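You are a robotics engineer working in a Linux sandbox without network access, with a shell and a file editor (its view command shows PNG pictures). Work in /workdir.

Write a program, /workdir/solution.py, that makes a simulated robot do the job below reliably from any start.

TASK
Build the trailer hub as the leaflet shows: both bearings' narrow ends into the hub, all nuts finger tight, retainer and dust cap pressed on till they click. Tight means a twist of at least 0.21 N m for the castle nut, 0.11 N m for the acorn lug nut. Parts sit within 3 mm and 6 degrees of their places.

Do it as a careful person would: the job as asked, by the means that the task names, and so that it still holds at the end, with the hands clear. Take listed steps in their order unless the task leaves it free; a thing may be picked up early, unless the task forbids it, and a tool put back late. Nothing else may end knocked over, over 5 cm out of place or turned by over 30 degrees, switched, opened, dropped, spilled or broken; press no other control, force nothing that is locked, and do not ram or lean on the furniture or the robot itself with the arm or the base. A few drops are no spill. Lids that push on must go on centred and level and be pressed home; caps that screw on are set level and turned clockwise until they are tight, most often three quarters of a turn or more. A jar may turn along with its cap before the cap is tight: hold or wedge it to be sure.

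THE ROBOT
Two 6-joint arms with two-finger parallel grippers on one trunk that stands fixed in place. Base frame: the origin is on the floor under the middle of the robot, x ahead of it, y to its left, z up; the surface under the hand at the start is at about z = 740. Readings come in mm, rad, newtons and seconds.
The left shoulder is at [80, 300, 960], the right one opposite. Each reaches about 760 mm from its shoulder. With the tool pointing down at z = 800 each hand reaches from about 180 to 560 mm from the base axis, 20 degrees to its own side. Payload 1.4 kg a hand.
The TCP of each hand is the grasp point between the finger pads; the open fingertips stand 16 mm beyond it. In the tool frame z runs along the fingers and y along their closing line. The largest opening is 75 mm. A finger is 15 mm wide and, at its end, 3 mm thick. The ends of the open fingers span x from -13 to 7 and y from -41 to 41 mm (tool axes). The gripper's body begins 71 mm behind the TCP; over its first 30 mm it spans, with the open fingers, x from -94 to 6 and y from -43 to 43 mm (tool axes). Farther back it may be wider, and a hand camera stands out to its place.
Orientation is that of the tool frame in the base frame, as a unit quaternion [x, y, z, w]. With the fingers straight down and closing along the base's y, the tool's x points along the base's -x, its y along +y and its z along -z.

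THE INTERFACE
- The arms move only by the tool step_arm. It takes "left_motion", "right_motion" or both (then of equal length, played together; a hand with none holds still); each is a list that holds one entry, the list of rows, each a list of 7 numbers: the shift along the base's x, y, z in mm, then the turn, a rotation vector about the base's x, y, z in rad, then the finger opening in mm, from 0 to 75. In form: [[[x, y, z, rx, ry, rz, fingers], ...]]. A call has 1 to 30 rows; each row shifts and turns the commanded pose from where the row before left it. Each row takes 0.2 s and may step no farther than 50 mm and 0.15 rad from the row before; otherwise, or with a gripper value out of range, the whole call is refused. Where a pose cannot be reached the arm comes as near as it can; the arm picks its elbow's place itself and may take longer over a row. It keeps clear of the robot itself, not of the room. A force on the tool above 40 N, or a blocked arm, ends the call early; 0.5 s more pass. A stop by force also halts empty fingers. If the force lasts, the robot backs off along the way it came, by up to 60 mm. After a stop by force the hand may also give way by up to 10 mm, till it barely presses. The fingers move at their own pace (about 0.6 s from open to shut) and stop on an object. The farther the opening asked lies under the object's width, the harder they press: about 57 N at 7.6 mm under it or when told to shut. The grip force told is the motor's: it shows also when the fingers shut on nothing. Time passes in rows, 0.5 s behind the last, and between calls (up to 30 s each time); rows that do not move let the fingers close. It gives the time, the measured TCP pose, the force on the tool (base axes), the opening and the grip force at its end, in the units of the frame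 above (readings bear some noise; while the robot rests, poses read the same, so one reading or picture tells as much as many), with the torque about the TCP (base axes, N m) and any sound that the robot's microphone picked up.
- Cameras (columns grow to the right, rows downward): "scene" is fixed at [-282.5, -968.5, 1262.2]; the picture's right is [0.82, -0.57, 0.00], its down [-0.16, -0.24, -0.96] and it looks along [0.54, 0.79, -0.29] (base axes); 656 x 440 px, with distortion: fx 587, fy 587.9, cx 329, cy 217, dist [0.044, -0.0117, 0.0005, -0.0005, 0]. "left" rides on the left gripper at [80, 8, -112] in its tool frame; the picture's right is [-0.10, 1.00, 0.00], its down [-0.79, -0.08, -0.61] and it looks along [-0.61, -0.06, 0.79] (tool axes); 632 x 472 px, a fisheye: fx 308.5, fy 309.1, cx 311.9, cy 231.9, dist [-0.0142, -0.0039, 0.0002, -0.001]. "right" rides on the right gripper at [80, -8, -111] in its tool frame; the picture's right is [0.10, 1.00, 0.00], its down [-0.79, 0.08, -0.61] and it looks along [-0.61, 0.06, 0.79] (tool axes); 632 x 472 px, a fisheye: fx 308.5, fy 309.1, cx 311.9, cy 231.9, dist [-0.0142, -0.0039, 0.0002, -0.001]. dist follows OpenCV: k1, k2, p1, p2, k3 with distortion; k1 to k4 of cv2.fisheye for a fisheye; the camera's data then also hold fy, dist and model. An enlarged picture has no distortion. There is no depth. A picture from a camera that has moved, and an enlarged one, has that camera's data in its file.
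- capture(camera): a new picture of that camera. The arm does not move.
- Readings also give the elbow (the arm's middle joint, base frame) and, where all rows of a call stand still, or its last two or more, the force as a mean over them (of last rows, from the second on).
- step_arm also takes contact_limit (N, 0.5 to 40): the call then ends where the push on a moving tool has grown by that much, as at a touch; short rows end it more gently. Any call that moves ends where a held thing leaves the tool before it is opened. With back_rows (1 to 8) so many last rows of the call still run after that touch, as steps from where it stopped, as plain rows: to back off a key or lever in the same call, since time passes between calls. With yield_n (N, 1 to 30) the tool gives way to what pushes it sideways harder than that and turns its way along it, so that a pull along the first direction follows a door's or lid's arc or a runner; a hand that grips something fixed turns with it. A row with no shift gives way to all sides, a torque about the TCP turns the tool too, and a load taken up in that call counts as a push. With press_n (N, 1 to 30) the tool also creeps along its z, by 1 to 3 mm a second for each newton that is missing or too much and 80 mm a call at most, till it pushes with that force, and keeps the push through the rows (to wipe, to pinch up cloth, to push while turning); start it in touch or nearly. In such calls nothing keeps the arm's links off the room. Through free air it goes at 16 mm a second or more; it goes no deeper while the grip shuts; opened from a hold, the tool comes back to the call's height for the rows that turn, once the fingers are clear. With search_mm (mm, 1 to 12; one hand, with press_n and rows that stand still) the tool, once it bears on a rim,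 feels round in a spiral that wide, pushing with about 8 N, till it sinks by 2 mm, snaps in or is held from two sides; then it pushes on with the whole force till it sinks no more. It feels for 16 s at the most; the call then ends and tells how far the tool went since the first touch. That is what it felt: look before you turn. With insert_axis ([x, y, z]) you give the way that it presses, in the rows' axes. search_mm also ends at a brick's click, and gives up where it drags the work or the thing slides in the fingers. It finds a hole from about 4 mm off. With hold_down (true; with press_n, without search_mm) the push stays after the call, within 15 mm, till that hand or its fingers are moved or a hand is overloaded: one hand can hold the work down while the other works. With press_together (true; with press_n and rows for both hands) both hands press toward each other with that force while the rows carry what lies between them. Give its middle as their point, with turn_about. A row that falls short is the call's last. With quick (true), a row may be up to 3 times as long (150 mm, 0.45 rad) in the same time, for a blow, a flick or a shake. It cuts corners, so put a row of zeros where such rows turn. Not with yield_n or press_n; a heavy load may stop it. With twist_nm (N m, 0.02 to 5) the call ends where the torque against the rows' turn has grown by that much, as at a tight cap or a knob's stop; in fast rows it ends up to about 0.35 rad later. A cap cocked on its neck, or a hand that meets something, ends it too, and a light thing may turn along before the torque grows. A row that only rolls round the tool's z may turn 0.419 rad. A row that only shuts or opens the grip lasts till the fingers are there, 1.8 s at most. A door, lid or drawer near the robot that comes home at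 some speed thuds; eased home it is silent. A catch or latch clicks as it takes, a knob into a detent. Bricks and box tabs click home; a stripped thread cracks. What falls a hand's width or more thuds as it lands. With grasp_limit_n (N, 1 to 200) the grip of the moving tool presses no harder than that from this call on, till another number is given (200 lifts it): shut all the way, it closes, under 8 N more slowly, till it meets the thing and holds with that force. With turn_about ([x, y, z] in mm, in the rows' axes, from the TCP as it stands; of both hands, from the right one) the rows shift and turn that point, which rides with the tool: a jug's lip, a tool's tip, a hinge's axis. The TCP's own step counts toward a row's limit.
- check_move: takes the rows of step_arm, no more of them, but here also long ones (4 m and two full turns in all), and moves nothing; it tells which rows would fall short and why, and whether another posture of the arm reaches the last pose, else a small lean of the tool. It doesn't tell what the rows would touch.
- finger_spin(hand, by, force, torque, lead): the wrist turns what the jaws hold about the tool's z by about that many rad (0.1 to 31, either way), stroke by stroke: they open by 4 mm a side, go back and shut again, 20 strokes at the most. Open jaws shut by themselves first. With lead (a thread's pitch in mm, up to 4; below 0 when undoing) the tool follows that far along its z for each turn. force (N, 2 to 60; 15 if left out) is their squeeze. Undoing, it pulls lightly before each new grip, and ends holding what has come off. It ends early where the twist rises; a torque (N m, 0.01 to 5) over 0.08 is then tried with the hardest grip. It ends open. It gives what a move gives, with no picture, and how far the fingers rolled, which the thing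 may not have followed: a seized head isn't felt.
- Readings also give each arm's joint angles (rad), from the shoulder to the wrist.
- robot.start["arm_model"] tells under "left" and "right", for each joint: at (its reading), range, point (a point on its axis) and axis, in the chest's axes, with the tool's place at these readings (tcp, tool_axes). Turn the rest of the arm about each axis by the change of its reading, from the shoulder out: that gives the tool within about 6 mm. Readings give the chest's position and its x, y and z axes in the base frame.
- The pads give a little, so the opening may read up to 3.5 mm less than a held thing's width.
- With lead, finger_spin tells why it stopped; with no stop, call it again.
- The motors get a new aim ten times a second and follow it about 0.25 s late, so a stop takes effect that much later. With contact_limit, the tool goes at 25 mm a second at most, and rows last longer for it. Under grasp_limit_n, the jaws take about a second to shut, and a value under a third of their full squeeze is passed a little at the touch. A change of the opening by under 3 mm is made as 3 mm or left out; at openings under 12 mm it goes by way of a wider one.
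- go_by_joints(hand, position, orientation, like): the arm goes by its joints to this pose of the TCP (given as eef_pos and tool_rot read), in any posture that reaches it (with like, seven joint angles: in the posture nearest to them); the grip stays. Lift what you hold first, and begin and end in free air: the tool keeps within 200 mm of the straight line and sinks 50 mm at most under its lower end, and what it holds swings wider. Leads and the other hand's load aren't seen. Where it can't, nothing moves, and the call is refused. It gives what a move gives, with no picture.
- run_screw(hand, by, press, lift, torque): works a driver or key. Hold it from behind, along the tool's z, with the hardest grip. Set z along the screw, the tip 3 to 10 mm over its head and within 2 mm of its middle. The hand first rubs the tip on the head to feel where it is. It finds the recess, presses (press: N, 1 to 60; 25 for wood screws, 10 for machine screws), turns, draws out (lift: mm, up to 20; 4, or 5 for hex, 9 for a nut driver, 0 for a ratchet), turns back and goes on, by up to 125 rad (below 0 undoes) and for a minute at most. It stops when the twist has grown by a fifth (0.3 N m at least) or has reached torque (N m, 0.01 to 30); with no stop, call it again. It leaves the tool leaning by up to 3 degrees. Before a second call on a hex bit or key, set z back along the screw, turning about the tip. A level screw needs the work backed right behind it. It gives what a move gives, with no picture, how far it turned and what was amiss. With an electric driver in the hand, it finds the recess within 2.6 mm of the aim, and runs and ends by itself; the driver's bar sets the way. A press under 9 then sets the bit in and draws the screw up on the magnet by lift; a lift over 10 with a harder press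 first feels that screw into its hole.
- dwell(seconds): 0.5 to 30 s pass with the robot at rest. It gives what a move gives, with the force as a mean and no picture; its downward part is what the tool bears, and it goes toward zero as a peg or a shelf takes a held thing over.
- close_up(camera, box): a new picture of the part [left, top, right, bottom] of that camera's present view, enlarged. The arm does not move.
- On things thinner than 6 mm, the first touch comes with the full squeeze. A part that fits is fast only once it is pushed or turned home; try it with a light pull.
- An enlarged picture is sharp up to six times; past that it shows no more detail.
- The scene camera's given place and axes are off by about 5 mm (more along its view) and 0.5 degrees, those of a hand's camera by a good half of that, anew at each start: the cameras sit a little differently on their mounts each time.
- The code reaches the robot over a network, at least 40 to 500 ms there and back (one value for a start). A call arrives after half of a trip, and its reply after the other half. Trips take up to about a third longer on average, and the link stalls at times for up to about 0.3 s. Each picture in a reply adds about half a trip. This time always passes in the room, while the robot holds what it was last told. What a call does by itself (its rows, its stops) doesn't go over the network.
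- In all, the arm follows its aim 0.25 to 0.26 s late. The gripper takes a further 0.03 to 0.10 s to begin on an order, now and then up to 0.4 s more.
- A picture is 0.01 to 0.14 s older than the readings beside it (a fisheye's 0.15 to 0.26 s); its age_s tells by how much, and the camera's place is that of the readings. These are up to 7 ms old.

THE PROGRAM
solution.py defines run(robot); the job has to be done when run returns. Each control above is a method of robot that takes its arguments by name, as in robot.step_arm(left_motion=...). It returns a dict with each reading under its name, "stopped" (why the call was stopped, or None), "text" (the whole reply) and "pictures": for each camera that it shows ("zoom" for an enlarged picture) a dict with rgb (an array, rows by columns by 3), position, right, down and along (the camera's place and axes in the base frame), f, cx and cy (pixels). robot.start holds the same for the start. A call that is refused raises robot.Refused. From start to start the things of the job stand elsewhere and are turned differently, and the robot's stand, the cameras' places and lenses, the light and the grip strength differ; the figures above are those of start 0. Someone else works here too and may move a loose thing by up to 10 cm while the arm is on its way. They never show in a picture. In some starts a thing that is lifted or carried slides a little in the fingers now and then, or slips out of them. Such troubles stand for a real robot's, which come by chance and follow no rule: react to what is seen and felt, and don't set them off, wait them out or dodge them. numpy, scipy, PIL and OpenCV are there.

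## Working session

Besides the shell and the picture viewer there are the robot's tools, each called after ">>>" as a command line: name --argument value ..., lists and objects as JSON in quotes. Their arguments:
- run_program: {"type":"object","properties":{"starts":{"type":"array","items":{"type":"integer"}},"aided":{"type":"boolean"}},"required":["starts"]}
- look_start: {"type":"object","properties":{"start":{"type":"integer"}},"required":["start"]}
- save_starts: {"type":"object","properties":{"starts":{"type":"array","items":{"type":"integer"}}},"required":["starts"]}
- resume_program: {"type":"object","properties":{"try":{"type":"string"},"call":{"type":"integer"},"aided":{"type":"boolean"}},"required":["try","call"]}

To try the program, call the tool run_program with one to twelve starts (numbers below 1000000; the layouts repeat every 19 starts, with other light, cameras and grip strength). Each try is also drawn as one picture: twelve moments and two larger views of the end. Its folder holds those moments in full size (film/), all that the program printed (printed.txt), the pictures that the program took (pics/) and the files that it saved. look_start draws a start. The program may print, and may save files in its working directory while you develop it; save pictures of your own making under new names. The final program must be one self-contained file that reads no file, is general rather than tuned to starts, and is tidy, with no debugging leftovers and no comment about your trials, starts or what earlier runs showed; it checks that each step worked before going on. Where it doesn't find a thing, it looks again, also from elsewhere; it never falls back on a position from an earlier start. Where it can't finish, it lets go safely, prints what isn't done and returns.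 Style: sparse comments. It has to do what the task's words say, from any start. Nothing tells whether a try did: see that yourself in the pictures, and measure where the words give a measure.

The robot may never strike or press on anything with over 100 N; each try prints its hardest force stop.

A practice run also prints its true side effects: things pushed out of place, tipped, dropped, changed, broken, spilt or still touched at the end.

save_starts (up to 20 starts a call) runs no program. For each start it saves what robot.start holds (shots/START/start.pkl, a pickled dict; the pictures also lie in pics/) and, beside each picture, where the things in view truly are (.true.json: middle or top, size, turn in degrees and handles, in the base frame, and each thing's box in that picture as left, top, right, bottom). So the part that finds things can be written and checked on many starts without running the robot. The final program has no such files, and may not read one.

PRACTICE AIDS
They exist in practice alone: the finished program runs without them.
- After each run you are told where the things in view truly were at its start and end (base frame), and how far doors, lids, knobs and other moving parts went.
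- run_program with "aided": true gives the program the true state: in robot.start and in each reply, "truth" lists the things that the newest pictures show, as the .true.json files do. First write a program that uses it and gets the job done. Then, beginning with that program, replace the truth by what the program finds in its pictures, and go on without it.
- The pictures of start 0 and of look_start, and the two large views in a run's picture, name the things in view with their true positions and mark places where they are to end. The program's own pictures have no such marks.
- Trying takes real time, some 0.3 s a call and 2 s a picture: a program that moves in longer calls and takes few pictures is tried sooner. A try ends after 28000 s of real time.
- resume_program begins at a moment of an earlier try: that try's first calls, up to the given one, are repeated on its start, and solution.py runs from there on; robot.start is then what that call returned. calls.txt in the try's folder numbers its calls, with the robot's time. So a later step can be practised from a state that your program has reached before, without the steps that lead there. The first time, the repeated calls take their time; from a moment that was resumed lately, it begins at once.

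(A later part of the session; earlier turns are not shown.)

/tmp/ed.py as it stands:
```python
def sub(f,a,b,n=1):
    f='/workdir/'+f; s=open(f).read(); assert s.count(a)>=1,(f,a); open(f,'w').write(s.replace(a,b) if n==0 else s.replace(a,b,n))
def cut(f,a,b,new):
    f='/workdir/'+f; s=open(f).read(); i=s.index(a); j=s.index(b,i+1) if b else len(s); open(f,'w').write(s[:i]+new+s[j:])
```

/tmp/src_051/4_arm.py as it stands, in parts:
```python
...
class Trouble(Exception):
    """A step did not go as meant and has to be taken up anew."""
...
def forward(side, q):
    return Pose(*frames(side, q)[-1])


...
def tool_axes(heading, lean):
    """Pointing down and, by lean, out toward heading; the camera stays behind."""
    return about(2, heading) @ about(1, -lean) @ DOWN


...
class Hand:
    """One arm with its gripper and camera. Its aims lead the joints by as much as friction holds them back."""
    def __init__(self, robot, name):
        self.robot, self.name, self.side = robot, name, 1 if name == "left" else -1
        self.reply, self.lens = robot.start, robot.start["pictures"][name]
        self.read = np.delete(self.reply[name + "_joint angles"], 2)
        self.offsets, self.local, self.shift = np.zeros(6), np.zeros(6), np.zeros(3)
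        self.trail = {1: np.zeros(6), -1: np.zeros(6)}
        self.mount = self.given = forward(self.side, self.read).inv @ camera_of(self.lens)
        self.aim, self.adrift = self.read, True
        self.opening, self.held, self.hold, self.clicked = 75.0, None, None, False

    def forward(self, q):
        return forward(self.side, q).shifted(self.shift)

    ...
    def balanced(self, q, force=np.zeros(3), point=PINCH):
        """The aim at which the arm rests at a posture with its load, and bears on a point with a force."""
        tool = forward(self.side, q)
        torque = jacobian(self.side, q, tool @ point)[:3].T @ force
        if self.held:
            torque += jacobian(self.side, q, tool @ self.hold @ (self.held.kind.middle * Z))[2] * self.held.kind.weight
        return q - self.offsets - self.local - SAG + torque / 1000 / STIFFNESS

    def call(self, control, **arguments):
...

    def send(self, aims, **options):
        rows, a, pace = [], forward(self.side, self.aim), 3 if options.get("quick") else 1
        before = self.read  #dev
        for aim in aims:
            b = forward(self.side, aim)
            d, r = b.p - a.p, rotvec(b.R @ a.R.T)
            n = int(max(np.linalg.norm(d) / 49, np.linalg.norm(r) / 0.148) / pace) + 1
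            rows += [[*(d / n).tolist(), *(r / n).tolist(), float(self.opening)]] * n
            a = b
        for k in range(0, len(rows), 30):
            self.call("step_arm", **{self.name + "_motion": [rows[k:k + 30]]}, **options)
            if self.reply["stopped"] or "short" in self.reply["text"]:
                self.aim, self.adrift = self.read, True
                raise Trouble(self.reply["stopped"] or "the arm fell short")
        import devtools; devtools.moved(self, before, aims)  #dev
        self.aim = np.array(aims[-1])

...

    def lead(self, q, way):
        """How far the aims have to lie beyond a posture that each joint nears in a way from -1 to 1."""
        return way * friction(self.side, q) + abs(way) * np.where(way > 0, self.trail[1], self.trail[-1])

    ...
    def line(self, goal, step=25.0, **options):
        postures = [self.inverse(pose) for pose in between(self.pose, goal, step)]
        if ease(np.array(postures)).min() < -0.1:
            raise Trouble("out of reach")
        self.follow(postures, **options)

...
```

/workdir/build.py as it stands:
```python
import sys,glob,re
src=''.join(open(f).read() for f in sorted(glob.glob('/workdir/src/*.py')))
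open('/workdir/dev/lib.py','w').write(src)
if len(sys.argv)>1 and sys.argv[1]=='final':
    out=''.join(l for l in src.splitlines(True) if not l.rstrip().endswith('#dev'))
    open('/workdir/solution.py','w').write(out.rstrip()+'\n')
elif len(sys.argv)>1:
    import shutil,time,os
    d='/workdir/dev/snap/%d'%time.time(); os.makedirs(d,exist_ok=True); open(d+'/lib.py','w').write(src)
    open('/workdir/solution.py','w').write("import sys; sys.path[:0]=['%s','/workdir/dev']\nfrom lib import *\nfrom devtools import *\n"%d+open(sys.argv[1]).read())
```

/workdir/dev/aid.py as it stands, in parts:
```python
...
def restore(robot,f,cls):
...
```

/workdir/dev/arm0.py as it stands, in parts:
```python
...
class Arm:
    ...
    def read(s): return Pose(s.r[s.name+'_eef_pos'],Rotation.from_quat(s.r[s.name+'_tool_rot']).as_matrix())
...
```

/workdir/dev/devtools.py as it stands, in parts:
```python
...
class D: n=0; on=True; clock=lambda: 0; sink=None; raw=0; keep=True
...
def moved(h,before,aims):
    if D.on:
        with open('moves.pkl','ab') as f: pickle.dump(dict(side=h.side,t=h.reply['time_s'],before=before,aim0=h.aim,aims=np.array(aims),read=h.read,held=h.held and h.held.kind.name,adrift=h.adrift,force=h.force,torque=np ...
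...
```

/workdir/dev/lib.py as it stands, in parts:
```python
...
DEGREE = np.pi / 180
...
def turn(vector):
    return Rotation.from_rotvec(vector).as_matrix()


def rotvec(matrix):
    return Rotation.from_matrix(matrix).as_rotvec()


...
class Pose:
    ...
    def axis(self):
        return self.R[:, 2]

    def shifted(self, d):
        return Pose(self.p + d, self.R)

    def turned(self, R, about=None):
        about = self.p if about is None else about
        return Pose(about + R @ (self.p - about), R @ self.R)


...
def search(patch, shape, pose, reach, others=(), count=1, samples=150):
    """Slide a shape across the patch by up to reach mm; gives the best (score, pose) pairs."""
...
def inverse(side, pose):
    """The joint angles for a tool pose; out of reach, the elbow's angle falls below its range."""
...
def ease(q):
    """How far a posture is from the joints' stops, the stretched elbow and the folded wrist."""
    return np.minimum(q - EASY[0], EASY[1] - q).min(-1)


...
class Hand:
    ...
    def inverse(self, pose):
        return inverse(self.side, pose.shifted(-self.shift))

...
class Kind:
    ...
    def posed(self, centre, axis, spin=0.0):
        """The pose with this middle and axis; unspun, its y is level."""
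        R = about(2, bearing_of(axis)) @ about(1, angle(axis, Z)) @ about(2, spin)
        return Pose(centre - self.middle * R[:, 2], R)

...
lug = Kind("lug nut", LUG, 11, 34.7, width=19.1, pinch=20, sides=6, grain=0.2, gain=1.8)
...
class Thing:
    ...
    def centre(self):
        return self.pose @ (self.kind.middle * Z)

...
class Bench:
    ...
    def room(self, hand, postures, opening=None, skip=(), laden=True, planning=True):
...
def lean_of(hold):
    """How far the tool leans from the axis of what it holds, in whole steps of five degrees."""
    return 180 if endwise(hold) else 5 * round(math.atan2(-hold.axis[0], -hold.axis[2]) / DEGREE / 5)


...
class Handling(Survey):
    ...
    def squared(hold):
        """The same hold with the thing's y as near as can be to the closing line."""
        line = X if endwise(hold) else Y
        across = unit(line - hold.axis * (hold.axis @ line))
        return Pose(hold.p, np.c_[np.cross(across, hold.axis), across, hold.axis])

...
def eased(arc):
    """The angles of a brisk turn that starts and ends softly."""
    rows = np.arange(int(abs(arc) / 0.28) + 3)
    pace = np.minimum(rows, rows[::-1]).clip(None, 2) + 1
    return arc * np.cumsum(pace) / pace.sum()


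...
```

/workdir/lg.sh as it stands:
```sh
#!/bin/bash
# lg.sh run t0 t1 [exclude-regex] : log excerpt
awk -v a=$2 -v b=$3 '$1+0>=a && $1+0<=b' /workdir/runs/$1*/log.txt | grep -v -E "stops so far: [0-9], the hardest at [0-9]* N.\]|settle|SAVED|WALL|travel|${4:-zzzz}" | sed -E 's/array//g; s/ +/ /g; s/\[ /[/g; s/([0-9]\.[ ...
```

```bash
cd /workdir; cat /tmp/ed.py; cat > /tmp/e1.py <<'E'
exec(open('/tmp/ed.py').read())
f='src/4_arm.py'
sub(f,'''        self.aim, self.adrift = self.read, True
        self.opening''','''        self.resume(self.read, adrift=True)
        self.opening''')
cut(f,'    def send(self','    def lead(self','''    def resume(self, aim, adrift):
        self.aim, self.command, self.adrift = aim, forward(self.side, aim), adrift

    def send(self, aims, **options):
        rows, commands, pace = [], [self.command], 3 if options.get("quick") else 1
        before = self.read  #dev
        for goal in (forward(self.side, aim) for aim in aims):
            size = max(np.linalg.norm(goal.p - commands[-1].p) / 49, np.linalg.norm(rotvec(goal.R @ commands[-1].R.T)) / 0.147)
            for left in range(int(size / pace) + 1, 0, -1):
                # The robot rounds its rows; what is lost that way is made up for in the next.
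                d, r = ((goal.p - commands[-1].p) / left).round(1), (rotvec(goal.R @ commands[-1].R.T) / left).round(3)
                commands.append(commands[-1].shifted(d).turned(turn(r)))
                rows.append([*d.tolist(), *r.tolist(), float(self.opening)])
        for k in range(0, len(rows), 30):
            self.call("step_arm", **{self.name + "_motion": [rows[k:k + 30]]}, **options)
            if self.reply["stopped"] or "short" in self.reply["text"]:
                self.resume(self.read, adrift=True)
                raise Trouble(self.reply["stopped"] or "the arm fell short")
            self.command = commands[:k + 31][-1]
        import devtools; devtools.moved(self, before, aims)  #dev
        self.aim = np.array(aims[-1])

    def anchor(self):
        """In free air, make the commanded pose known again."""
        if self.adrift:
            aim = self.balanced(self.q)
            pose = forward(self.side, aim)
            with contextlib.suppress(Trouble):
                self.call("go_by_joints", hand=self.name, position=pose.p.tolist(),
                          orientation=Rotation.from_matrix(pose.R).as_quat().tolist(), like=np.insert(aim, 2, 0).tolist())
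                self.resume(aim, adrift=False)

''')
E
python3 /tmp/e1.py; grep -n "h.aim" dev/aid.py dev/dry.py | cut -c1-150
cat > dev/x20.py <<'E'
def run(robot):
    h=Hand(robot,'left'); h.anchor()
    goal=Pose([520,330,980],tool_axes(0.1,0.25))
    h.line(h.pose.shifted([0,0,80])); h.line(goal); h.adrift=True; h.anchor()
    def raw(rows,**k): h.call('step_arm',left_motion=[[list(map(float,r))+[75.] for r in rows]],**k); return h.reply
    def measure(tag):
        out=[]
        for s in (1,-1):
            raw([[-20*s,10*s,20*s,0,.05*s,-.1*s],[0]*6,[20*s,-10*s,-20*s,0,-.05*s,.1*s],[0]*6,[0]*6,[0]*6]); out.append((h.pose.p,h.read))
        print(tag,'t%d'%h.reply['time_s'],np.mean([o[0] for o in out],0).round(1),(np.mean([o[1] for o in out],0)*1e3).round().astype(int))
    import os,re
    n=int(re.search(r'start(\d+)',os.getcwd()).group(1))
    measure('0'); measure('0')
    if n==4:
        for k in range(6): raw([[0,.06,0,0,0,.00014]]*30)
        measure('y .06*180=10.8|18 rz 25|18')
        for k in range(6): raw([[0,-.1,0,0,0,-.00006]]*30)
        measure('y -18 rz -10.8|-18')
        for k in range(6): raw([[0,0,.14,0,0,0]]*30)
        measure('z 25.2|18')
    else:
        rng=np.random.default_rng(n); home=h.aim.copy()
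        for rep in range(3):
            for k in range(12):
                h.send([home+rng.normal(0,.02,6)*[1,1,1,1,1,4]+[0,-.1,.1,0,0,0] for _ in range(14)],quick=bool(k%2))
            h.send([home]); measure('rand')
E
python3 build.py dev/x20.py
```

```text
def sub(f,a,b,n=1):
    f='/workdir/'+f; s=open(f).read(); assert s.count(a)>=1,(f,a); open(f,'w').write(s.replace(a,b) if n==0 else s.replace(a,b,n))
def cut(f,a,b,new):
    f='/workdir/'+f; s=open(f).read(); i=s.index(a); j=s.index(b,i+1) if b else len(s); open(f,'w').write(s[:i]+new+s[j:])
dev/aid.py:20:    return dict(hands=[dict(offsets=h.offsets,shift=h.shift,mount=(h.mount.p,h.mount.R),given=(h.given.p,h.given.R),aim=h.aim,adrift=h.a
dev/aid.py:37:        h.offsets,_,h.mount,h.aim,h.adrift,h.opening=s['offsets'],s.get('load',0),Pose(*s['mount']),s['aim'],s['adrift'] or s['held'] is
dev/dry.py:6:def send(h,aims,**o):
dev/dry.py:10:    h.aim=np.array(aims[-1]); B.t+=.2*len(aims)+.7; h.reply=dict(h.reply)
```

>>> run_program --starts '[4,5]'

```text
start 4: the program ran to its end; ended at 149 s after 32 calls; force stops 0; side effects: none; picture: runs/053_start4/film.png
truly, at the start (base frame, mm): hub grease seal middle [492.0, 410.0, 745.0], turned -16.0 degrees; tapered hub bearing middle [665.0, 105.0, 747.0], turned -19.0 degrees; alloy wheel hub middle [343.0, 332.0, 777.0], turned 146.0 degrees; tapered hub bearing middle [400.0, -30.0, 757.0], turned -90.0 degrees; spindle washer middle [485.0, -40.0, 759.0], turned -90.0 degrees; castle nut middle [620.0, 225.0, 748.0], turned -116.0 degrees; nut retainer middle [591.0, 394.0, 747.0], turned -9.0 degrees; hub dust cap middle [368.0, 572.0, 758.0], turned -128.0 degrees; acorn lug nut middle [375.0, 193.0, 750.0], turned 120.0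 degrees; acorn lug nut middle [332.0, -52.0, 750.0], turned -107.0 degrees; acorn lug nut middle [634.0, 327.0, 750.0], turned -163.0 degrees; acorn lug nut middle [646.0, -22.0, 750.0], turned -101.0 degrees; acorn lug nut middle [506.0, 92.0, 760.0], turned 5.0 degrees; hub parts board middle [475.0, 45.0, 749.0], turned -90.0 degrees; copper head gasket middle [380.0, -695.0, 755.0], turned -90.0 degrees; gasket rest middle [380.0, -695.0, 747.0], turned -90.0 degrees
truly, at the end (base frame, mm): hub grease seal middle [492.0, 410.0, 745.0], turned -16.0 degrees; tapered hub bearing middle [665.0, 105.0, 747.0], turned -19.0 degrees; alloy wheel hub middle [343.0, 332.0, 777.0], turned 146.0 degrees; tapered hub bearing middle [400.0, -30.0, 757.0], turned -90.0 degrees; spindle washer middle [485.0, -40.0, 759.0], turned -90.0 degrees; castle nut middle [620.0, 225.0, 748.0], turned -116.0 degrees; nut retainer middle [591.0, 394.0, 747.0], turned -9.0 degrees; hub dust cap middle [368.0, 572.0, 758.0], turned -128.0 degrees; acorn lug nut middle [375.0, 193.0, 750.0], turned 120.0 degrees; acorn lug nut middle [332.0, -52.0, 750.0], turned -107.0 degrees; acorn lug nut middle [634.0, 327.0, 750.0], turned -163.0 degrees; acorn lug nut middle [646.0, -22.0, 750.0], turned -101.0 degrees; acorn lug nut middle [506.0, 92.0, 760.0], turned 5.0 degrees; leaflet middle [801.0, 399.0, 873.0], turned -91.0 degrees; hub parts board middle [475.0, 45.0, 749.0], turned -90.0 degrees; copper head gasket middle [380.0, -695.0, 755.0], turned -90.0 degrees
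0 t12 [522.  329.2 989.1] [ -64  757  730 1382 1578   30]
0 t16 [519.1 328.9 980.2] [ -64  758  762 1371 1576   30]
y .06*180=10.8|18 rz 25|18 t60 [519.7 345.4 984.7] [-100  759  743 1376 1575   26]
y -18 rz -10.8|-18 t105 [519.6 329.3 980.5] [ -64  757  764 1368 1586   60]
z 25.2|18 t148 [ 520.8  332.1 1008.9] [ -68  794  580 1483 1582   21]

start 5: the program ran to its end; ended at 181 s after 53 calls; force stops 0; side effects: none; picture: runs/053_start5/film.png
truly, at the start (base frame, mm): hub grease seal middle [341.0, 168.0, 751.0], turned 106.0 degrees; tapered hub bearing middle [492.0, 128.0, 757.0], turned -120.0 degrees; alloy wheel hub middle [508.0, 450.0, 777.0], turned -47.0 degrees; tapered hub bearing middle [411.0, -26.0, 757.0], turned -83.0 degrees; spindle washer middle [497.0, -26.0, 759.0], turned -83.0 degrees; castle nut middle [357.0, 320.0, 748.0], turned 40.0 degrees; nut retainer middle [550.0, 38.0, 757.0], turned -175.0 degrees; hub dust cap middle [319.0, 423.0, 758.0], turned -110.0 degrees; acorn lug nut middle [415.0, 290.0, 750.0], turned -164.0 degrees; acorn lug nut middle [596.0, -118.0, 750.0], turned 65.0 degrees; acorn lug nut middle [640.0, 297.0, 750.0], turned 176.0 degrees; acorn lug nut middle [542.0, -127.0, 750.0], turned 72.0 degrees; acorn lug nut middle [289.0, 24.0, 750.0], turned 118.0 degrees; hub parts board middle [477.0, 57.0, 749.0], turned -83.0 degrees; leaflet middle [812.0, 326.0, 873.0], turned -95.0 degrees; copper head gasket middle [380.0, -695.0, 755.0], turned -90.0 degrees
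truly, at the end (base frame, mm): hub grease seal middle [341.0, 168.0, 751.0], turned 106.0 degrees; tapered hub bearing middle [492.0, 128.0, 757.0], turned -120.0 degrees; alloy wheel hub middle [508.0, 450.0, 777.0], turned -47.0 degrees; tapered hub bearing middle [411.0, -26.0, 757.0], turned -83.0 degrees; spindle washer middle [497.0, -26.0, 759.0], turned -83.0 degrees; castle nut middle [357.0, 320.0, 748.0], turned 40.0 degrees; nut retainer middle [550.0, 38.0, 757.0], turned -175.0 degrees; hub dust cap middle [319.0, 423.0, 758.0], turned -110.0 degrees; acorn lug nut middle [415.0, 290.0, 750.0], turned -164.0 degrees; acorn lug nut middle [596.0, -118.0, 750.0], turned 65.0 degrees; acorn lug nut middle [640.0, 297.0, 750.0], turned 176.0 degrees; acorn lug nut middle [542.0, -127.0, 750.0], turned 72.0 degrees; acorn lug nut middle [289.0, 24.0, 750.0], turned 118.0 degrees; leaflet middle [812.0, 326.0, 873.0], turned -95.0 degrees; hub parts board middle [477.0, 57.0, 749.0], turned -83.0 degrees; copper head gasket middle [380.0, -695.0, 755.0], turned -90.0 degrees
0 t11 [520.6 329.5 973.4] [ -65  782  748 1376 1576   30]
0 t15 [523.4 329.2 976.7] [ -64  782  735 1374 1576   30]
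rand t69 [522.7 328.7 985.2] [ -63  781  702 1400 1576   30]
rand t124 [521.  326.8 984.2] [ -58  768  728 1388 1578   34]
rand t180 [521.9 328.4 987.9] [ -62  774  704 1402 1578   32]
```

```bash
cd /workdir; cat > dev/x20.py <<'E'
def run(robot):
    h=Hand(robot,'left'); h.anchor()
    goal=Pose([520,330,960],tool_axes(0.1,0.25))
    h.line(h.pose.shifted([0,0,80])); h.line(goal); h.adrift=True; h.anchor()
    home=h.aim.copy()
    def measure(tag):
        out=[]
        for s in (1,-1):
            h.send([home+s*np.array([.08,.1,.1,.1,.1,.1])]*3+[home+s*.04,home+s*.02]+[home]*4); out.append(h.read)
        print(tag,'t%d'%h.reply['time_s'],((np.mean(out,0)-home)*1e3).round().astype(int),((out[0]-out[1])*500).round().astype(int))
    import os,re
    n=int(re.search(r'start(\d+)',os.getcwd()).group(1))
    measure('0'); measure('0')
    rng=np.random.default_rng(n)
    for rep in range(6):
        for k in range(12):
            if rep<2: h.send([home+rng.normal(0,.02,6)*[1,1,1,1,1,4]+[0,-.1,.1,0,0,0] for _ in range(14)],quick=bool(k%2))
            elif rep<4: h.send([home+rng.normal(0,.004,6)]*2)
            else: h.send([home+[0,0,0,0,0,a] for a in eased(1.5)]+[home+[0,0,0,0,0,1.5-a] for a in eased(1.5)],quick=True,twist_nm=3)
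        h.send([home]); measure('rand')
E
python3 build.py dev/x20.py
```

```text
(no output)
```

>>> run_program --starts '[5]'

```text
start 5: the program ran to its end; ended at 297 s after 98 calls; force stops 0; side effects: none; picture: runs/054_start5/film.png
truly, at the start (base frame, mm): hub grease seal middle [341.0, 168.0, 751.0], turned 106.0 degrees; tapered hub bearing middle [492.0, 128.0, 757.0], turned -120.0 degrees; alloy wheel hub middle [508.0, 450.0, 777.0], turned -47.0 degrees; tapered hub bearing middle [411.0, -26.0, 757.0], turned -83.0 degrees; spindle washer middle [497.0, -26.0, 759.0], turned -83.0 degrees; castle nut middle [357.0, 320.0, 748.0], turned 40.0 degrees; nut retainer middle [550.0, 38.0, 757.0], turned -175.0 degrees; hub dust cap middle [319.0, 423.0, 758.0], turned -110.0 degrees; acorn lug nut middle [415.0, 290.0, 750.0], turned -164.0 degrees; acorn lug nut middle [596.0, -118.0, 750.0], turned 65.0 degrees; acorn lug nut middle [640.0, 297.0, 750.0], turned 176.0 degrees; acorn lug nut middle [542.0, -127.0, 750.0], turned 72.0 degrees; acorn lug nut middle [289.0, 24.0, 750.0], turned 118.0 degrees; hub parts board middle [477.0, 57.0, 749.0], turned -83.0 degrees; leaflet middle [812.0, 326.0, 873.0], turned -95.0 degrees; copper head gasket middle [380.0, -695.0, 755.0], turned -90.0 degrees
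truly, at the end (base frame, mm): hub grease seal middle [341.0, 168.0, 751.0], turned 106.0 degrees; tapered hub bearing middle [492.0, 128.0, 757.0], turned -120.0 degrees; alloy wheel hub middle [508.0, 450.0, 777.0], turned -47.0 degrees; tapered hub bearing middle [411.0, -26.0, 757.0], turned -83.0 degrees; spindle washer middle [497.0, -26.0, 759.0], turned -83.0 degrees; castle nut middle [357.0, 320.0, 748.0], turned 40.0 degrees; nut retainer middle [550.0, 38.0, 757.0], turned -175.0 degrees; hub dust cap middle [319.0, 423.0, 758.0], turned -110.0 degrees; acorn lug nut middle [415.0, 290.0, 750.0], turned -164.0 degrees; acorn lug nut middle [596.0, -118.0, 750.0], turned 65.0 degrees; acorn lug nut middle [640.0, 297.0, 750.0], turned 176.0 degrees; acorn lug nut middle [542.0, -127.0, 750.0], turned 72.0 degrees; acorn lug nut middle [289.0, 24.0, 750.0], turned 118.0 degrees; leaflet middle [812.0, 326.0, 873.0], turned -95.0 degrees; hub parts board middle [477.0, 57.0, 749.0], turned -83.0 degrees; copper head gasket middle [380.0, -695.0, 755.0], turned -90.0 degrees
0 t13 [-2  4 -2 -4 -2 -2] [ 6 22  8 16 10  7]
0 t20 [-1 -1  9 -3 -1  0] [ 6 20 19 11  9 12]
rand t76 [3 0 3 0 0 5] [ 4 23 16 12  9  9]
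rand t133 [-2  5 -6  5  2  4] [ 5 21 14 14 11 10]
rand t157 [ 1 -8 17 -8  3  2] [ 8 23 14 13 11 12]
rand t181 [-3 -4 15 -4  1  2] [ 4 21 10 20  8 10]
rand t239 [  3  10 -16  10   3   4] [ 4 22 13 16  9 10]
rand t297 [ 1 -2  6 -3  1  3] [ 2 24  9 19  8  7]
```

```bash
cd /workdir; cat > dev/x20.py <<'E'
def run(robot):
    h=Hand(robot,'left'); h.anchor()
    goal=Pose([520,330,960],tool_axes(0.1,0.25))
    h.line(h.pose.shifted([0,0,80])); h.line(goal); h.adrift=True; h.anchor()
    home=h.aim.copy(); print(home.round(2))
    def one(s):
        h.send([home+s*np.array([.08,.1,.1,.1,.1,.1])]*3+[home+s*.04,home+s*.02]+[home]*4); return ((h.read-home)*1e3).round().astype(int)
    R=np.array([one(1) for k in range(16)]); print(R.T)
    R=[]
    for k in range(16): h.send([home]*2); R.append(((h.read-home)*1e3).round().astype(int))
    print(np.array(R).T[1:4])
    R=[]
    for k in range(8): h.call('dwell',seconds=3); R.append(((h.read-home)*1e3).round().astype(int))
    print(np.array(R).T[1:4])
E
python3 build.py dev/x20.py
```

```text
(no output)
```

>>> run_program --starts '[5]'

```text
start 5: the program ran to its end; ended at 113 s after 44 calls; force stops 0; side effects: none; picture: runs/055_start5/film.png
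truly, at the start (base frame, mm): hub grease seal middle [341.0, 168.0, 751.0], turned 106.0 degrees; tapered hub bearing middle [492.0, 128.0, 757.0], turned -120.0 degrees; alloy wheel hub middle [508.0, 450.0, 777.0], turned -47.0 degrees; tapered hub bearing middle [411.0, -26.0, 757.0], turned -83.0 degrees; spindle washer middle [497.0, -26.0, 759.0], turned -83.0 degrees; castle nut middle [357.0, 320.0, 748.0], turned 40.0 degrees; nut retainer middle [550.0, 38.0, 757.0], turned -175.0 degrees; hub dust cap middle [319.0, 423.0, 758.0], turned -110.0 degrees; acorn lug nut middle [415.0, 290.0, 750.0], turned -164.0 degrees; acorn lug nut middle [596.0, -118.0, 750.0], turned 65.0 degrees; acorn lug nut middle [640.0, 297.0, 750.0], turned 176.0 degrees; acorn lug nut middle [542.0, -127.0, 750.0], turned 72.0 degrees; acorn lug nut middle [289.0, 24.0, 750.0], turned 118.0 degrees; hub parts board middle [477.0, 57.0, 749.0], turned -83.0 degrees; leaflet middle [812.0, 326.0, 873.0], turned -95.0 degrees; copper head gasket middle [380.0, -695.0, 755.0], turned -90.0 degrees
truly, at the end (base frame, mm): hub grease seal middle [341.0, 168.0, 751.0], turned 106.0 degrees; tapered hub bearing middle [492.0, 128.0, 757.0], turned -120.0 degrees; alloy wheel hub middle [508.0, 450.0, 777.0], turned -47.0 degrees; tapered hub bearing middle [411.0, -26.0, 757.0], turned -83.0 degrees; spindle washer middle [497.0, -26.0, 759.0], turned -83.0 degrees; castle nut middle [357.0, 320.0, 748.0], turned 40.0 degrees; nut retainer middle [550.0, 38.0, 757.0], turned -175.0 degrees; hub dust cap middle [319.0, 423.0, 758.0], turned -110.0 degrees; acorn lug nut middle [415.0, 290.0, 750.0], turned -164.0 degrees; acorn lug nut middle [596.0, -118.0, 750.0], turned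 65.0 degrees; acorn lug nut middle [640.0, 297.0, 750.0], turned 176.0 degrees; acorn lug nut middle [542.0, -127.0, 750.0], turned 72.0 degrees; acorn lug nut middle [289.0, 24.0, 750.0], turned 118.0 degrees; leaflet middle [812.0, 326.0, 873.0], turned -95.0 degrees; hub parts board middle [477.0, 57.0, 749.0], turned -83.0 degrees; copper head gasket middle [380.0, -695.0, 755.0], turned -90.0 degrees
[-0.07  0.74  0.87  1.28  1.57  0.03]
[[ 3  3  5  5  3  7  7  8  7  8  5  7  8  5  5  7]
 [26 19 28 12 12 22 31 22 29 28 21 22 22 12 19 24]
 [ 4 22 17 36 41 20  1 18  8 15 22 24 15 36 29 15]
 [19 10 12  7  2  7 21 16 14 14  5  7  7  3  5 12]
 [11 11  9 11 11  9 13 18 11 14 11 14 14 13 11 14]
 [ 7 11  9  9 11 11  7 16 13 13  9  9 11 13 11 11]]
[[24 22 22 22 22 22 22 22 22 21 21 21 21 21 21 21]
 [15 15 13 13 13 13 11 11 11 11 10 10 10 10 10  8]
 [12 12 12 12 12 12 12 12 12 12 12 12 12 12 12 10]]
[[19 19 19 17 17 17 15 15]
 [ 8  8  6  6  6  6  4  4]
 [10 10 10 10 10 10 10  9]]
```

```bash
cd /workdir
./lg.sh 051_start83 325 400 | head -50; grep -E "^ *[0-9.]+ found" runs/051_start83/log.txt | cut -c1-90
```

```text
 326.1 sink [-0.2 0.0 103.7] [0.3 -0.2 -0.2]
 327.5 sink [-0.5 -0.3 90.1] [-0.5 -0.1 -0.1]
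 328.7 sink [-0.8 0.2 77.7] [0.8 0.2 0.1]
 333.6 stand [1.2 -0.7 0.6]
 333.6 inspect inner bearing height 69.2 seat 67.8 [-3.3 0.8 73.2 ] tilt 3.7 0.5
 333.6 STEP 2 hub
 333.6 restage lug nut [515.2 87.8 750.7] [(6.4, 'left'), (6.4, 'right')] rests [0. 0.0 0.1 0.2 0.3 0.4 ]
 352.1 see lug nut (([3.1, -1.4, 2.3]), 92.1) 0.7
 353.8 see lug nut (([0.0, -1.0, -0.0]), 92.3) 0.7
 358.1 close in 2.3 [-4.3 0.9 -2.1]
 360.8 close in 2.2 [-0.7 -0.6 -1.2]
 361.6 gripping, miss [0.6 0.6 1.2]
 364.8 lifted lug nut w 17.8 58.8
 364.8 feel lug nut [-0.5 -0.0 -0.5 ] [-3.6 1.9 -2.5] 0.6 w 17.8
 364.8 TROUBLE hub 0 Trouble('nowhere to put the lug nut') ['fit', 'clear_round_spindle', 'shift', 'restage', 'put']
 368.9 feel lug nut [0.1 -0.0 0.5] [0.0 0.3 -0.0] 0.7 w 17.8
 368.9 TROUBLE hub 1 Trouble('nowhere to put the lug nut') ['recover', 'set_down', 'put']
 376.2 feel lug nut [0.0 0. -0.0] [-0.6 0.1 -0.3] 0.6 w 17.8
 376.2 TROUBLE hub 2 Trouble('nowhere to put the lug nut') ['recover', 'set_down', 'put']
 383.6 feel lug nut [0.0 -0.0 -0.0] [0.4 -0.1 0.2] 0.6 w 17.8
 383.6 TROUBLE hub 3 Trouble('nowhere to put the lug nut') ['recover', 'set_down', 'put']
 390.6 feel lug nut [0.0 0. -0.1 ] [-0.2 -0.2 -0.1] 0.6 w 17.8
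 390.6 TROUBLE hub 4 Trouble('nowhere to put the lug nut') ['recover', 'set_down', 'put']
 396.4 feel lug nut [0.0 -0.0 -0.1 ] [0.3 -0.0 0.2] 0.6 w 17.8
 396.4 TROUBLE hub 5 Trouble('nowhere to put the lug nut') ['recover', 'set_down', 'put']
 159.5 found grease seal [ 327.81 -119.63  744.8 ] tilt 0.00 286.71
 159.5 found outer bearing [ 400.44 -127.62  757.3 ] tilt 0.00 168.56
 159.5 found lug nut [388.63 157.12 750.54] tilt 92.30 68.23
 166.7 found inner bearing [448.99 103.32 747.3 ] tilt 0.00 148.50
 166.7 found lug nut [515.26  87.8  750.74] tilt 92.97 71.19
 166.7 found lug nut [ 477.65 -244.83  751.06] tilt 94.07 74.98
 166.7 found lug nut [444.19 -41.84 760.53] tilt 92.26 112.72
 166.7 found washer [ 483.03 -138.58  759.45] tilt 0.00 119.70
 174.7 found retainer [429.21 221.76 753.51] tilt 19.45 138.44
 174.7 found castle nut [317.98 203.44 748.1 ] tilt 0.00 129.73
 197.5 found dust cap [368.06 496.58 758.  ] tilt 0.00 242.07
 204.9 found lug nut [602.73 235.71 750.89] tilt 93.50 85.16
```

```bash
cd /workdir/dev; python3 ../build.py >/dev/null; cat > t_put.py <<'E'
import sys; sys.path.insert(0,'/workdir/dev')
from aid import *
import devtools; devtools.D.on=False
def load(run,name):
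    import pickle
    class R: Refused=Exception
    r=R(); r.start=pickle.load(open('/workdir/shots/0/start.pkl','rb'))
    B=restore(r,'/workdir/runs/%s/%s.state'%(run,name),Job)
    for h in B.hands: h.read=h.aim.copy()
    return B
if __name__=='__main__':
    B=load('051_start83','trouble1'); h=B.left
    print(h.hold.p,h.hold.axis,lean_of(h.hold),h.pose.R[2])
    h.held.pose=h.part
    rests=B.rests(h.held,B.handiness); print(len(rests))
    for v,r in rests[:8]:
        hold=B.squared(h.hold); out=[]
        for spin in (0,180):
            tool=lug.posed(r.centre,r.pose.axis,spin*DEGREE)@hold.inv; q=np.array([h.inverse(tool.shifted(k*Z)) for k in (2,40)])
            out.append((round(tool.R[2,2],2),round(ease(q).min(),2),B.room(h,q,29,[r],laden=False).round(1)))
        print(round(v,1),r.centre.round(),r.pose.axis.round(1),out)
E
sed -i 's/h.given=Pose(\*s\[.given.\]);/h.command=forward(h.side,h.aim); &/' aid.py; python3 t_put.py
```

```text
[ 6.37 -0.08 19.62] [-0.22  0.01 -0.98] 15 [-0.85  0.01 -0.53]Traceback (most recent call last):
  File "/workdir/dev/t_put.py", line 14, in <module>
    h.held.pose=h.part
    ^^^^^^^^^^^
AttributeError: 'NoneType' object has no attribute 'pose' and no __dict__ for setting new attributes
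```

```bash
cd /workdir/dev; grep TROUBLE ../runs/051_start83/log.txt | head -3 | cut -c1-150; sed -i "s/'trouble1'/'trouble3'/" t_put.py; python3 t_put.py
```

```text
 364.8 TROUBLE hub 0 Trouble('nowhere to put the lug nut') ['fit', 'clear_round_spindle', 'shift', 'restage', 'put']
 368.9 TROUBLE hub 1 Trouble('nowhere to put the lug nut') ['recover', 'set_down', 'put']
 376.2 TROUBLE hub 2 Trouble('nowhere to put the lug nut') ['recover', 'set_down', 'put']
[ 6.37 -0.08 19.62] [-0.22  0.01 -0.98] 15 [-0.85  0.01 -0.53]Traceback (most recent call last):
  File "/workdir/dev/t_put.py", line 14, in <module>
    h.held.pose=h.part
    ^^^^^^^^^^^
AttributeError: 'NoneType' object has no attribute 'pose' and no __dict__ for setting new attributes
```

```bash
cd /workdir/dev; sed -i "s/h=B.left/h=B.right/" t_put.py; python3 t_put.py
```

```text
[15.13  0.49  3.54] [-0.53  0.09  0.84] 150 [-0.78 -0.3  -0.55]
48
0.0 [402.  38. 767.] [0. 0. 1.] [(np.float64(0.84), np.float64(-1.07), array([-190.2, -178.9], dtype=float32)), (np.float64(0.84), np.float64(-1.98), array([-97.8, -79.3], dtype=float32))]
0.1 [446. 346. 757.] [0. 0. 1.] [(np.float64(0.84), np.float64(-2.26), array([-138.5, -131.9], dtype=float32)), (np.float64(0.84), np.float64(-2.67), array([-141.4, -132. ], dtype=float32))]
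0.2 [446. 368. 757.] [0. 0. 1.] [(np.float64(0.84), np.float64(-2.32), array([-140.2, -134. ], dtype=float32)), (np.float64(0.84), np.float64(-2.7), array([-143. , -134.1], dtype=float32))]
0.3 [424. 346. 757.] [0. 0. 1.] [(np.float64(0.84), np.float64(-2.24), array([-139.4, -133.3], dtype=float32)), (np.float64(0.84), np.float64(-2.63), array([-140.5, -131.1], dtype=float32))]
0.3 [314.  16. 757.] [0. 0. 1.] [(np.float64(0.84), np.float64(-1.45), array([-228.3, -190.3], dtype=float32)), (np.float64(0.84), np.float64(-1.69), array([-89.7, -72.2], dtype=float32))]
0.4 [490.  38. 767.] [0. 0. 1.] [(np.float64(0.84), np.float64(-1.16), array([-150.4, -149. ], dtype=float32)), (np.float64(0.84), np.float64(-2.22), array([-108.5,  -91.8], dtype=float32))]
0.4 [424. 390. 757.] [0. 0. 1.] [(np.float64(0.84), np.float64(-2.36), array([-142.5, -137.1], dtype=float32)), (np.float64(0.84), np.float64(-2.71), array([-143.8, -135.4], dtype=float32))]
0.5 [314.  38. 757.] [0. 0. 1.] [(np.float64(0.84), np.float64(-1.34), array([-213.1, -190.4], dtype=float32)), (np.float64(0.84), np.float64(-1.74), array([-94.1, -73.8], dtype=float32))]
```

```bash
cd /workdir; grep TROUBLE runs/051_start85/log.txt | grep -v import | cut -c1-170; grep -n -E "restage|nudge" runs/051_start85/log.txt | cut -c1-150
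```

```text
 399.9 TROUBLE hub 0 Trouble("something is in the fingers' way") ['fit', 'clear_round_spindle', 'shift', 'restage', 'take', 'close_in']
 412.8 TROUBLE hub 1 Missing('cannot find the lug nut') ['fit', 'clear_round_spindle', 'shift', 'restage', 'take', 'see']
 460.4 TROUBLE hub 2 Trouble('stopped in row 2 (right hand): the arm was blocked (hand on something outside); the commanded pose is now the measured one') ['fit', 'clear_
 473.0 TROUBLE hub 3 Missing('cannot find the lug nut') ['fit', 'clear_round_spindle', 'shift', 'restage', 'take', 'see']
 581.4 TROUBLE hub 4 Trouble("something is in the fingers' way") ['fit', 'clear_round_spindle', 'shift', 'restage', 'take', 'close_in']
 948.7 TROUBLE castle nut 0 Missing('cannot find the castle nut') ['fit', 'fetch', 'shift', 'restage', 'take', 'see']
1492.5 TROUBLE retainer 0 Trouble('the retainer has not clicked') ['fit']
106: 197.2 restage grease seal [484.16 -96.44 754.8 ] [(3.3, 'left'), (3.1, 'right')] rests [2.6  2.75 2.78 2.83 2.86 2.89]
236: 366.0 restage lug nut [675.21  17.93 750.64] [(7.7, 'right')] rests [0.   0.07 0.13 0.2  0.27 0.33]
249: 399.9 TROUBLE hub 0 Trouble("something is in the fingers' way") ['fit', 'clear_round_spindle', 'shift', 'restage', 'take', 'close_in']
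252: 404.3 restage lug nut [675.21  17.93 750.64] [(8.3, 'right')] rests [0.   0.07 0.13 0.2  0.27 0.33]
256: 412.8 TROUBLE hub 1 Missing('cannot find the lug nut') ['fit', 'clear_round_spindle', 'shift', 'restage', 'take', 'see']
263: 431.7 restage lug nut [676.27  17.68 750.68] [(8.4, 'right')] rests [0.   0.07 0.13 0.2  0.27 0.33]
272: 460.4 TROUBLE hub 2 Trouble('stopped in row 2 (right hand): the arm was blocked (hand on something outside); the commanded pose is now the measur
278: 464.8 restage lug nut [676.27  17.68 750.68] [(8.3, 'right')] rests [0.   0.07 0.13 0.2  0.27 0.33]
283: 473.0 TROUBLE hub 3 Missing('cannot find the lug nut') ['fit', 'clear_round_spindle', 'shift', 'restage', 'take', 'see']
295: 491.9 nudge lug nut [714.61  12.29 750.84] [684.61  64.25 750.84] right [ 0.17  0.72 -0.67] 5
313: 542.2 restage lug nut [680.77  21.72 750.28] [(9.4, 'left')] rests [0.   0.07 0.13 0.2  0.27 0.33]
347: 581.4 TROUBLE hub 4 Trouble("something is in the fingers' way") ['fit', 'clear_round_spindle', 'shift', 'restage', 'take', 'close_in']
354: 587.2 restage lug nut [702.02  39.63 750.28] [(7.9, 'left')] rests [0.   0.07 0.13 0.2  0.27 0.33]
528: 743.3 restage washer [ 541.28 -182.17  759.45] [(1.2, 'right')] rests [0.87 0.89 0.92 0.97 1.04 1.05]
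769: 936.3 restage castle nut [ 391.   -289.37  748.1 ] [(1.1, 'right')] rests [0.91 0.92 0.96 0.96 0.98 1.04]
775: 948.7 TROUBLE castle nut 0 Missing('cannot find the castle nut') ['fit', 'fetch', 'shift', 'restage', 'take', 'see']
784: 956.9 restage castle nut [ 348.92 -343.94  748.1 ] [(1.3, 'right')] rests [0.95 0.96 1.28 1.31 1.43 1.46]
1220:1321.1 restage retainer [ 676.05 -276.6   747.3 ] [(1.6, 'right')] rests [0.86 0.89 0.9  1.01 1.04 1.08]
```

```bash
cd /workdir; ./lg.sh 051_start85 366 620 "found|fix" | head -70; cat tt.py | head -30
```

```text
 366.0 stand [0.1 0.4 0.6]
 366.0 inspect inner bearing height 68.3 seat 67.8 [-3.9 1.8 72.6] tilt 4.4 0.5
 366.0 STEP 2 hub
 366.0 restage lug nut [675.2 17.9 750.6] [(7.7, 'right')] rests [0. 0.0 0.1 0.2 0.2 0.3]
 384.2 see lug nut (([8.2, 3.8, 2.3]), 91.2) 0.5
 386.3 see lug nut (([0.1, 1.5, 0.5 ]), 92.2) 0.4
 393.8 close in 6.1 [-0.9 -1.8 2.6]
 398.9 close in 0.4 [-0.2 -1. -1.2]
 399.9 TROUBLE hub 0 Trouble("something is in the fingers' way") ['fit', 'clear_round_spindle', 'shift', 'restage', 'take', 'close_in']
 404.3 restage lug nut [675.2 17.9 750.6] [(8.3, 'right')] rests [0. 0.0 0.1 0.2 0.2 0.3]
 410.3 see lug nut (([1.8, 0.0, -4.9]), 91.6) 0.6
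 412.8 see lug nut (([-0.8, 3.8, 5.8]), 90.7) 0.3
 412.8 TROUBLE hub 1 Missing('cannot find the lug nut') ['fit', 'clear_round_spindle', 'shift', 'restage', 'take', 'see']
 431.7 restage lug nut [676.2 17.6 750.6] [(8.4, 'right')] rests [0. 0.0 0.1 0.2 0.2 0.3]
 451.6 see lug nut (([6.6, 4.1, 3.6]), 91.1) 0.4
 453.7 see lug nut (([-2.4 , -0.5, -1.7]), 91.8) 0.4
 460.4 ! ['stops so far: 1', 'stopped in row 2 (right hand): the arm was blocked (hand on something outside); ']
 461.7 ! ['stops so far: 1']
 463.5 ! ['stops so far: 1']
 464.8 ! ['stops so far: 1']
 464.8 restage lug nut [676.2 17.6 750.6] [(8.3, 'right')] rests [0. 0.0 0.1 0.2 0.2 0.3]
 469.4 ! ['stops so far: 1']
 473.0 ! ['stops so far: 1']
 473.0 see lug nut (([11.3, -7.7, 7.6]), 88.1) 0.2
 473.0 TROUBLE hub 3 Missing('cannot find the lug nut') ['fit', 'clear_round_spindle', 'shift', 'restage', 'take', 'see']
 474.9 ! ['stops so far: 1']
 476.8 ! ['stops so far: 1']
 478.0 ! ['stops so far: 1']
 484.9 ! ['stops so far: 1']
 486.3 ! ['stops so far: 1']
 491.9 ! ['stops so far: 1']
 491.9 nudge lug nut [714.6 12.2 750.8] [684.6 64.2 750.8] right [0.1 0.7 -0.6] 5
 507.9 ! ['stops so far: 1']
 514.7 ! ['stops so far: 1']
 516.9 ! ['stops so far: 1']
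 516.9 see lug nut (([6.2, 7.7, 0.9]), 90.2) 0.6
 519.5 ! ['stops so far: 1']
 522.0 ! ['stops so far: 1']
 524.8 ! ['stops so far: 1']
 526.5 ! ['stops so far: 1']
 533.4 ! ['stops so far: 1']
 535.6 ! ['stops so far: 1']
 542.2 ! ['stops so far: 1']
 542.2 restage lug nut [680.7 21.7 750.2] [(9.4, 'left')] rests [0. 0.0 0.1 0.2 0.2 0.3]
 556.5 ! ['stops so far: 1']
 556.5 see lug nut (([21.0, 17.8 , 3.1]), 92.1) 0.6
 558.8 ! ['stops so far: 1']
 558.8 see lug nut (([0.3 , 0.7, -0.2]), 92.0) 0.7
 561.6 ! ['stops so far: 1']
 562.8 ! ['stops so far: 1']
 564.0 ! ['stops so far: 1']
 565.2 ! ['stops so far: 1']
 566.8 ! ['stops so far: 1']
 566.8 close in 2.3 [2.1 4.9 -2.8]
 568.4 ! ['stops so far: 1']
 569.5 ! ['stops so far: 1']
 570.8 ! ['stops so far: 1']
 572.0 ! ['stops so far: 1']
 573.6 ! ['stops so far: 1']
 573.6 close in 7.0 [1.8 4.5 -0.4]
 575.2 ! ['stops so far: 1']
 576.4 ! ['stops so far: 1']
 577.6 ! ['stops so far: 1']
 578.8 ! ['stops so far: 1']
 580.4 ! ['stops so far: 1']
 580.4 close in 2.8 [1.0 2.6 -1.1]
 581.4 ! ['stops so far: 1']
 581.4 TROUBLE hub 4 Trouble("something is in the fingers' way") ['fit', 'clear_round_spindle', 'shift', 'restage', 'take', 'close_in']
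 582.7 ! ['stops so far: 1']
 584.1 ! ['stops so far: 1']
# tt.py run t0 t1 [cols size] [name]: raw pictures between two times, with truth of the named thing
import sys,glob,pickle,cv2,numpy as np; sys.path.insert(0,'/workdir/dev')
from devtools import sheet
r=glob.glob('/workdir/runs/'+sys.argv[1]+'*')[0]; t0,t1=map(float,sys.argv[2:4]); ims=[]
cols,size=(int(sys.argv[4]),int(sys.argv[5])) if len(sys.argv)>5 else (3,400)
fs=sorted(glob.glob(r+'/raw/*.pkl'))
def T(i): return pickle.load(open(fs[i],'rb'))
lo,hi=0,len(fs)
while lo<hi:
    m=(lo+hi)//2
    if T(m)['t']<t0: lo=m+1
    else: hi=m
for i in range(lo,len(fs)):
    d=T(i)
    if d['t']>t1: break
    im=d['data']['rgb'][:,:,::-1].copy(); im=(255*(im/255.)**0.75).astype(np.uint8); s=size/max(im.shape[:2]); im=cv2.resize(im,None,fx=s,fy=s,interpolation=cv2.INTER_AREA)
    cv2.putText(im,'%d t%.0f'%(i+1,d['t']),(3,14),0,0.5,(0,255,255),1); ims.append(im)
    if len(sys.argv)>6: print(i+1,round(d['t']),[(list(map(int,t['centre'])),int(t['yaw']),t['tilt']) for t in d['truth'] or [] if sys.argv[6] in t['name']])
sheet(ims,cols)
```

```bash
cd /workdir; sed -i 's/"stops so far: \[0-9\], the hardest at \[0-9\]\* N.\\\]|settle/"! ..stops so far: [0-9]*(, the hardest at [0-9]* N)?..$|${S:-settle}/' lg.sh; cat lg.sh | tail -1 | cut -c1-200; python3 tt.py 051_start85 380 460 4 330 "hub parts board" | head; S=zzz ./lg.sh 051_start85 384 465 | cut -c1-140 | head -40
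```

```text
awk -v a=$2 -v b=$3 '$1+0>=a && $1+0<=b' /workdir/runs/$1*/log.txt | grep -v -E "! ..stops so far: [0-9]*(, the hardest at [0-9]* N)?..$|${S:-settle}|SAVED|WALL|travel|${4:-zzzz}" | sed -E 's/array//g
69 384 [([534, -97, 749], -92, 0)]
70 386 [([534, -97, 749], -92, 0)]
71 410 [([534, -97, 749], -92, 0)]
72 413 [([534, -97, 749], -92, 0)]
73 432 [([534, -97, 749], -92, 0)]
74 432 [([534, -97, 749], -92, 0)]
75 452 [([534, -97, 749], -92, 0)]
76 454 [([534, -97, 749], -92, 0)]
 384.2 see lug nut (([8.2, 3.8, 2.3]), 91.2) 0.5
 386.3 see lug nut (([0.1, 1.5, 0.5 ]), 92.2) 0.4
 388.6 settle [-0.6 1.2 -0.6 -0.0 0.0 -0.1] [0. -0. 0. 1.8 -10.8 0. ]
 389.8 settle [-0.1 1.1 -0.7 -0.2 -0.2 -0.2] [0. 3.3 0. -6.2 -7.8 -4.4]
 391.0 settle [-1.3 -0.2 -1.1 -0.4 0.0 -0.4] [0. 0. 0. 10.1 -2.6 0. ]
 393.8 close in 6.1 [-0.9 -1.8 2.6]
 395.3 settle [-0.7 -1.7 -3.4 -0.0 0.1 -0.0] [0. 9.7 0. 0. 10.1 5.2]
 396.5 settle [-1.0 -0.6 -1.8 0.0 0.1 0.3 ] [0. 0. 7.5 0. 0. 0. ]
 397.7 settle [-0.2 0.9 -0.4 0.2 -0.1 0.3] [0. 0. 0. 0. -9.1 -3.3]
 398.9 close in 0.4 [-0.2 -1. -1.2]
 399.9 TROUBLE hub 0 Trouble("something is in the fingers' way") ['fit', 'clear_round_spindle', 'shift', 'restage', 'take', 'close_in']
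 404.3 restage lug nut [675.2 17.9 750.6] [(8.3, 'right')] rests [0. 0.0 0.1 0.2 0.2 0.3]
 410.3 see lug nut (([1.8, 0.0, -4.9]), 91.6) 0.6
 412.8 see lug nut (([-0.8, 3.8, 5.8]), 90.7) 0.3
 412.8 TROUBLE hub 1 Missing('cannot find the lug nut') ['fit', 'clear_round_spindle', 'shift', 'restage', 'take', 'see']
 431.7 fix board [2.5 -0.8 -0.4] 0.6
 431.7 found lug nut [676.2 17.6 750.6] tilt 92.7 90.7
 431.7 restage lug nut [676.2 17.6 750.6] [(8.4, 'right')] rests [0. 0.0 0.1 0.2 0.2 0.3]
 451.6 see lug nut (([6.6, 4.1, 3.6]), 91.1) 0.4
 453.7 see lug nut (([-2.4 , -0.5, -1.7]), 91.8) 0.4
 456.2 settle [-14.8 -6.6 -27.5 -2.4 4.6 0.0] [0. 22.1 64.6 31.3 -13. 5.5]
 457.4 settle [-17.1 -7.3 -35.8 -3.6 6.7 0.0] [0. 29.0 60.9 80.9 -17.6 4.7]
 458.6 settle [-16.4 -8.1 -36.5 -3.9 6.9 -0.2] [0. 32.3 52.4 93.0 -8.8 3.9]
 460.4 ! ['stops so far: 1', 'stopped in row 2 (right hand): the arm was blocked (hand on something outside); ']
 460.4 TROUBLE hub 2 Trouble('stopped in row 2 (right hand): the arm was blocked (hand on something outside); ') ['fit', 'clear_round_spindl
 464.8 restage lug nut [676.2 17.6 750.6] [(8.3, 'right')] rests [0. 0.0 0.1 0.2 0.2 0.3]
```

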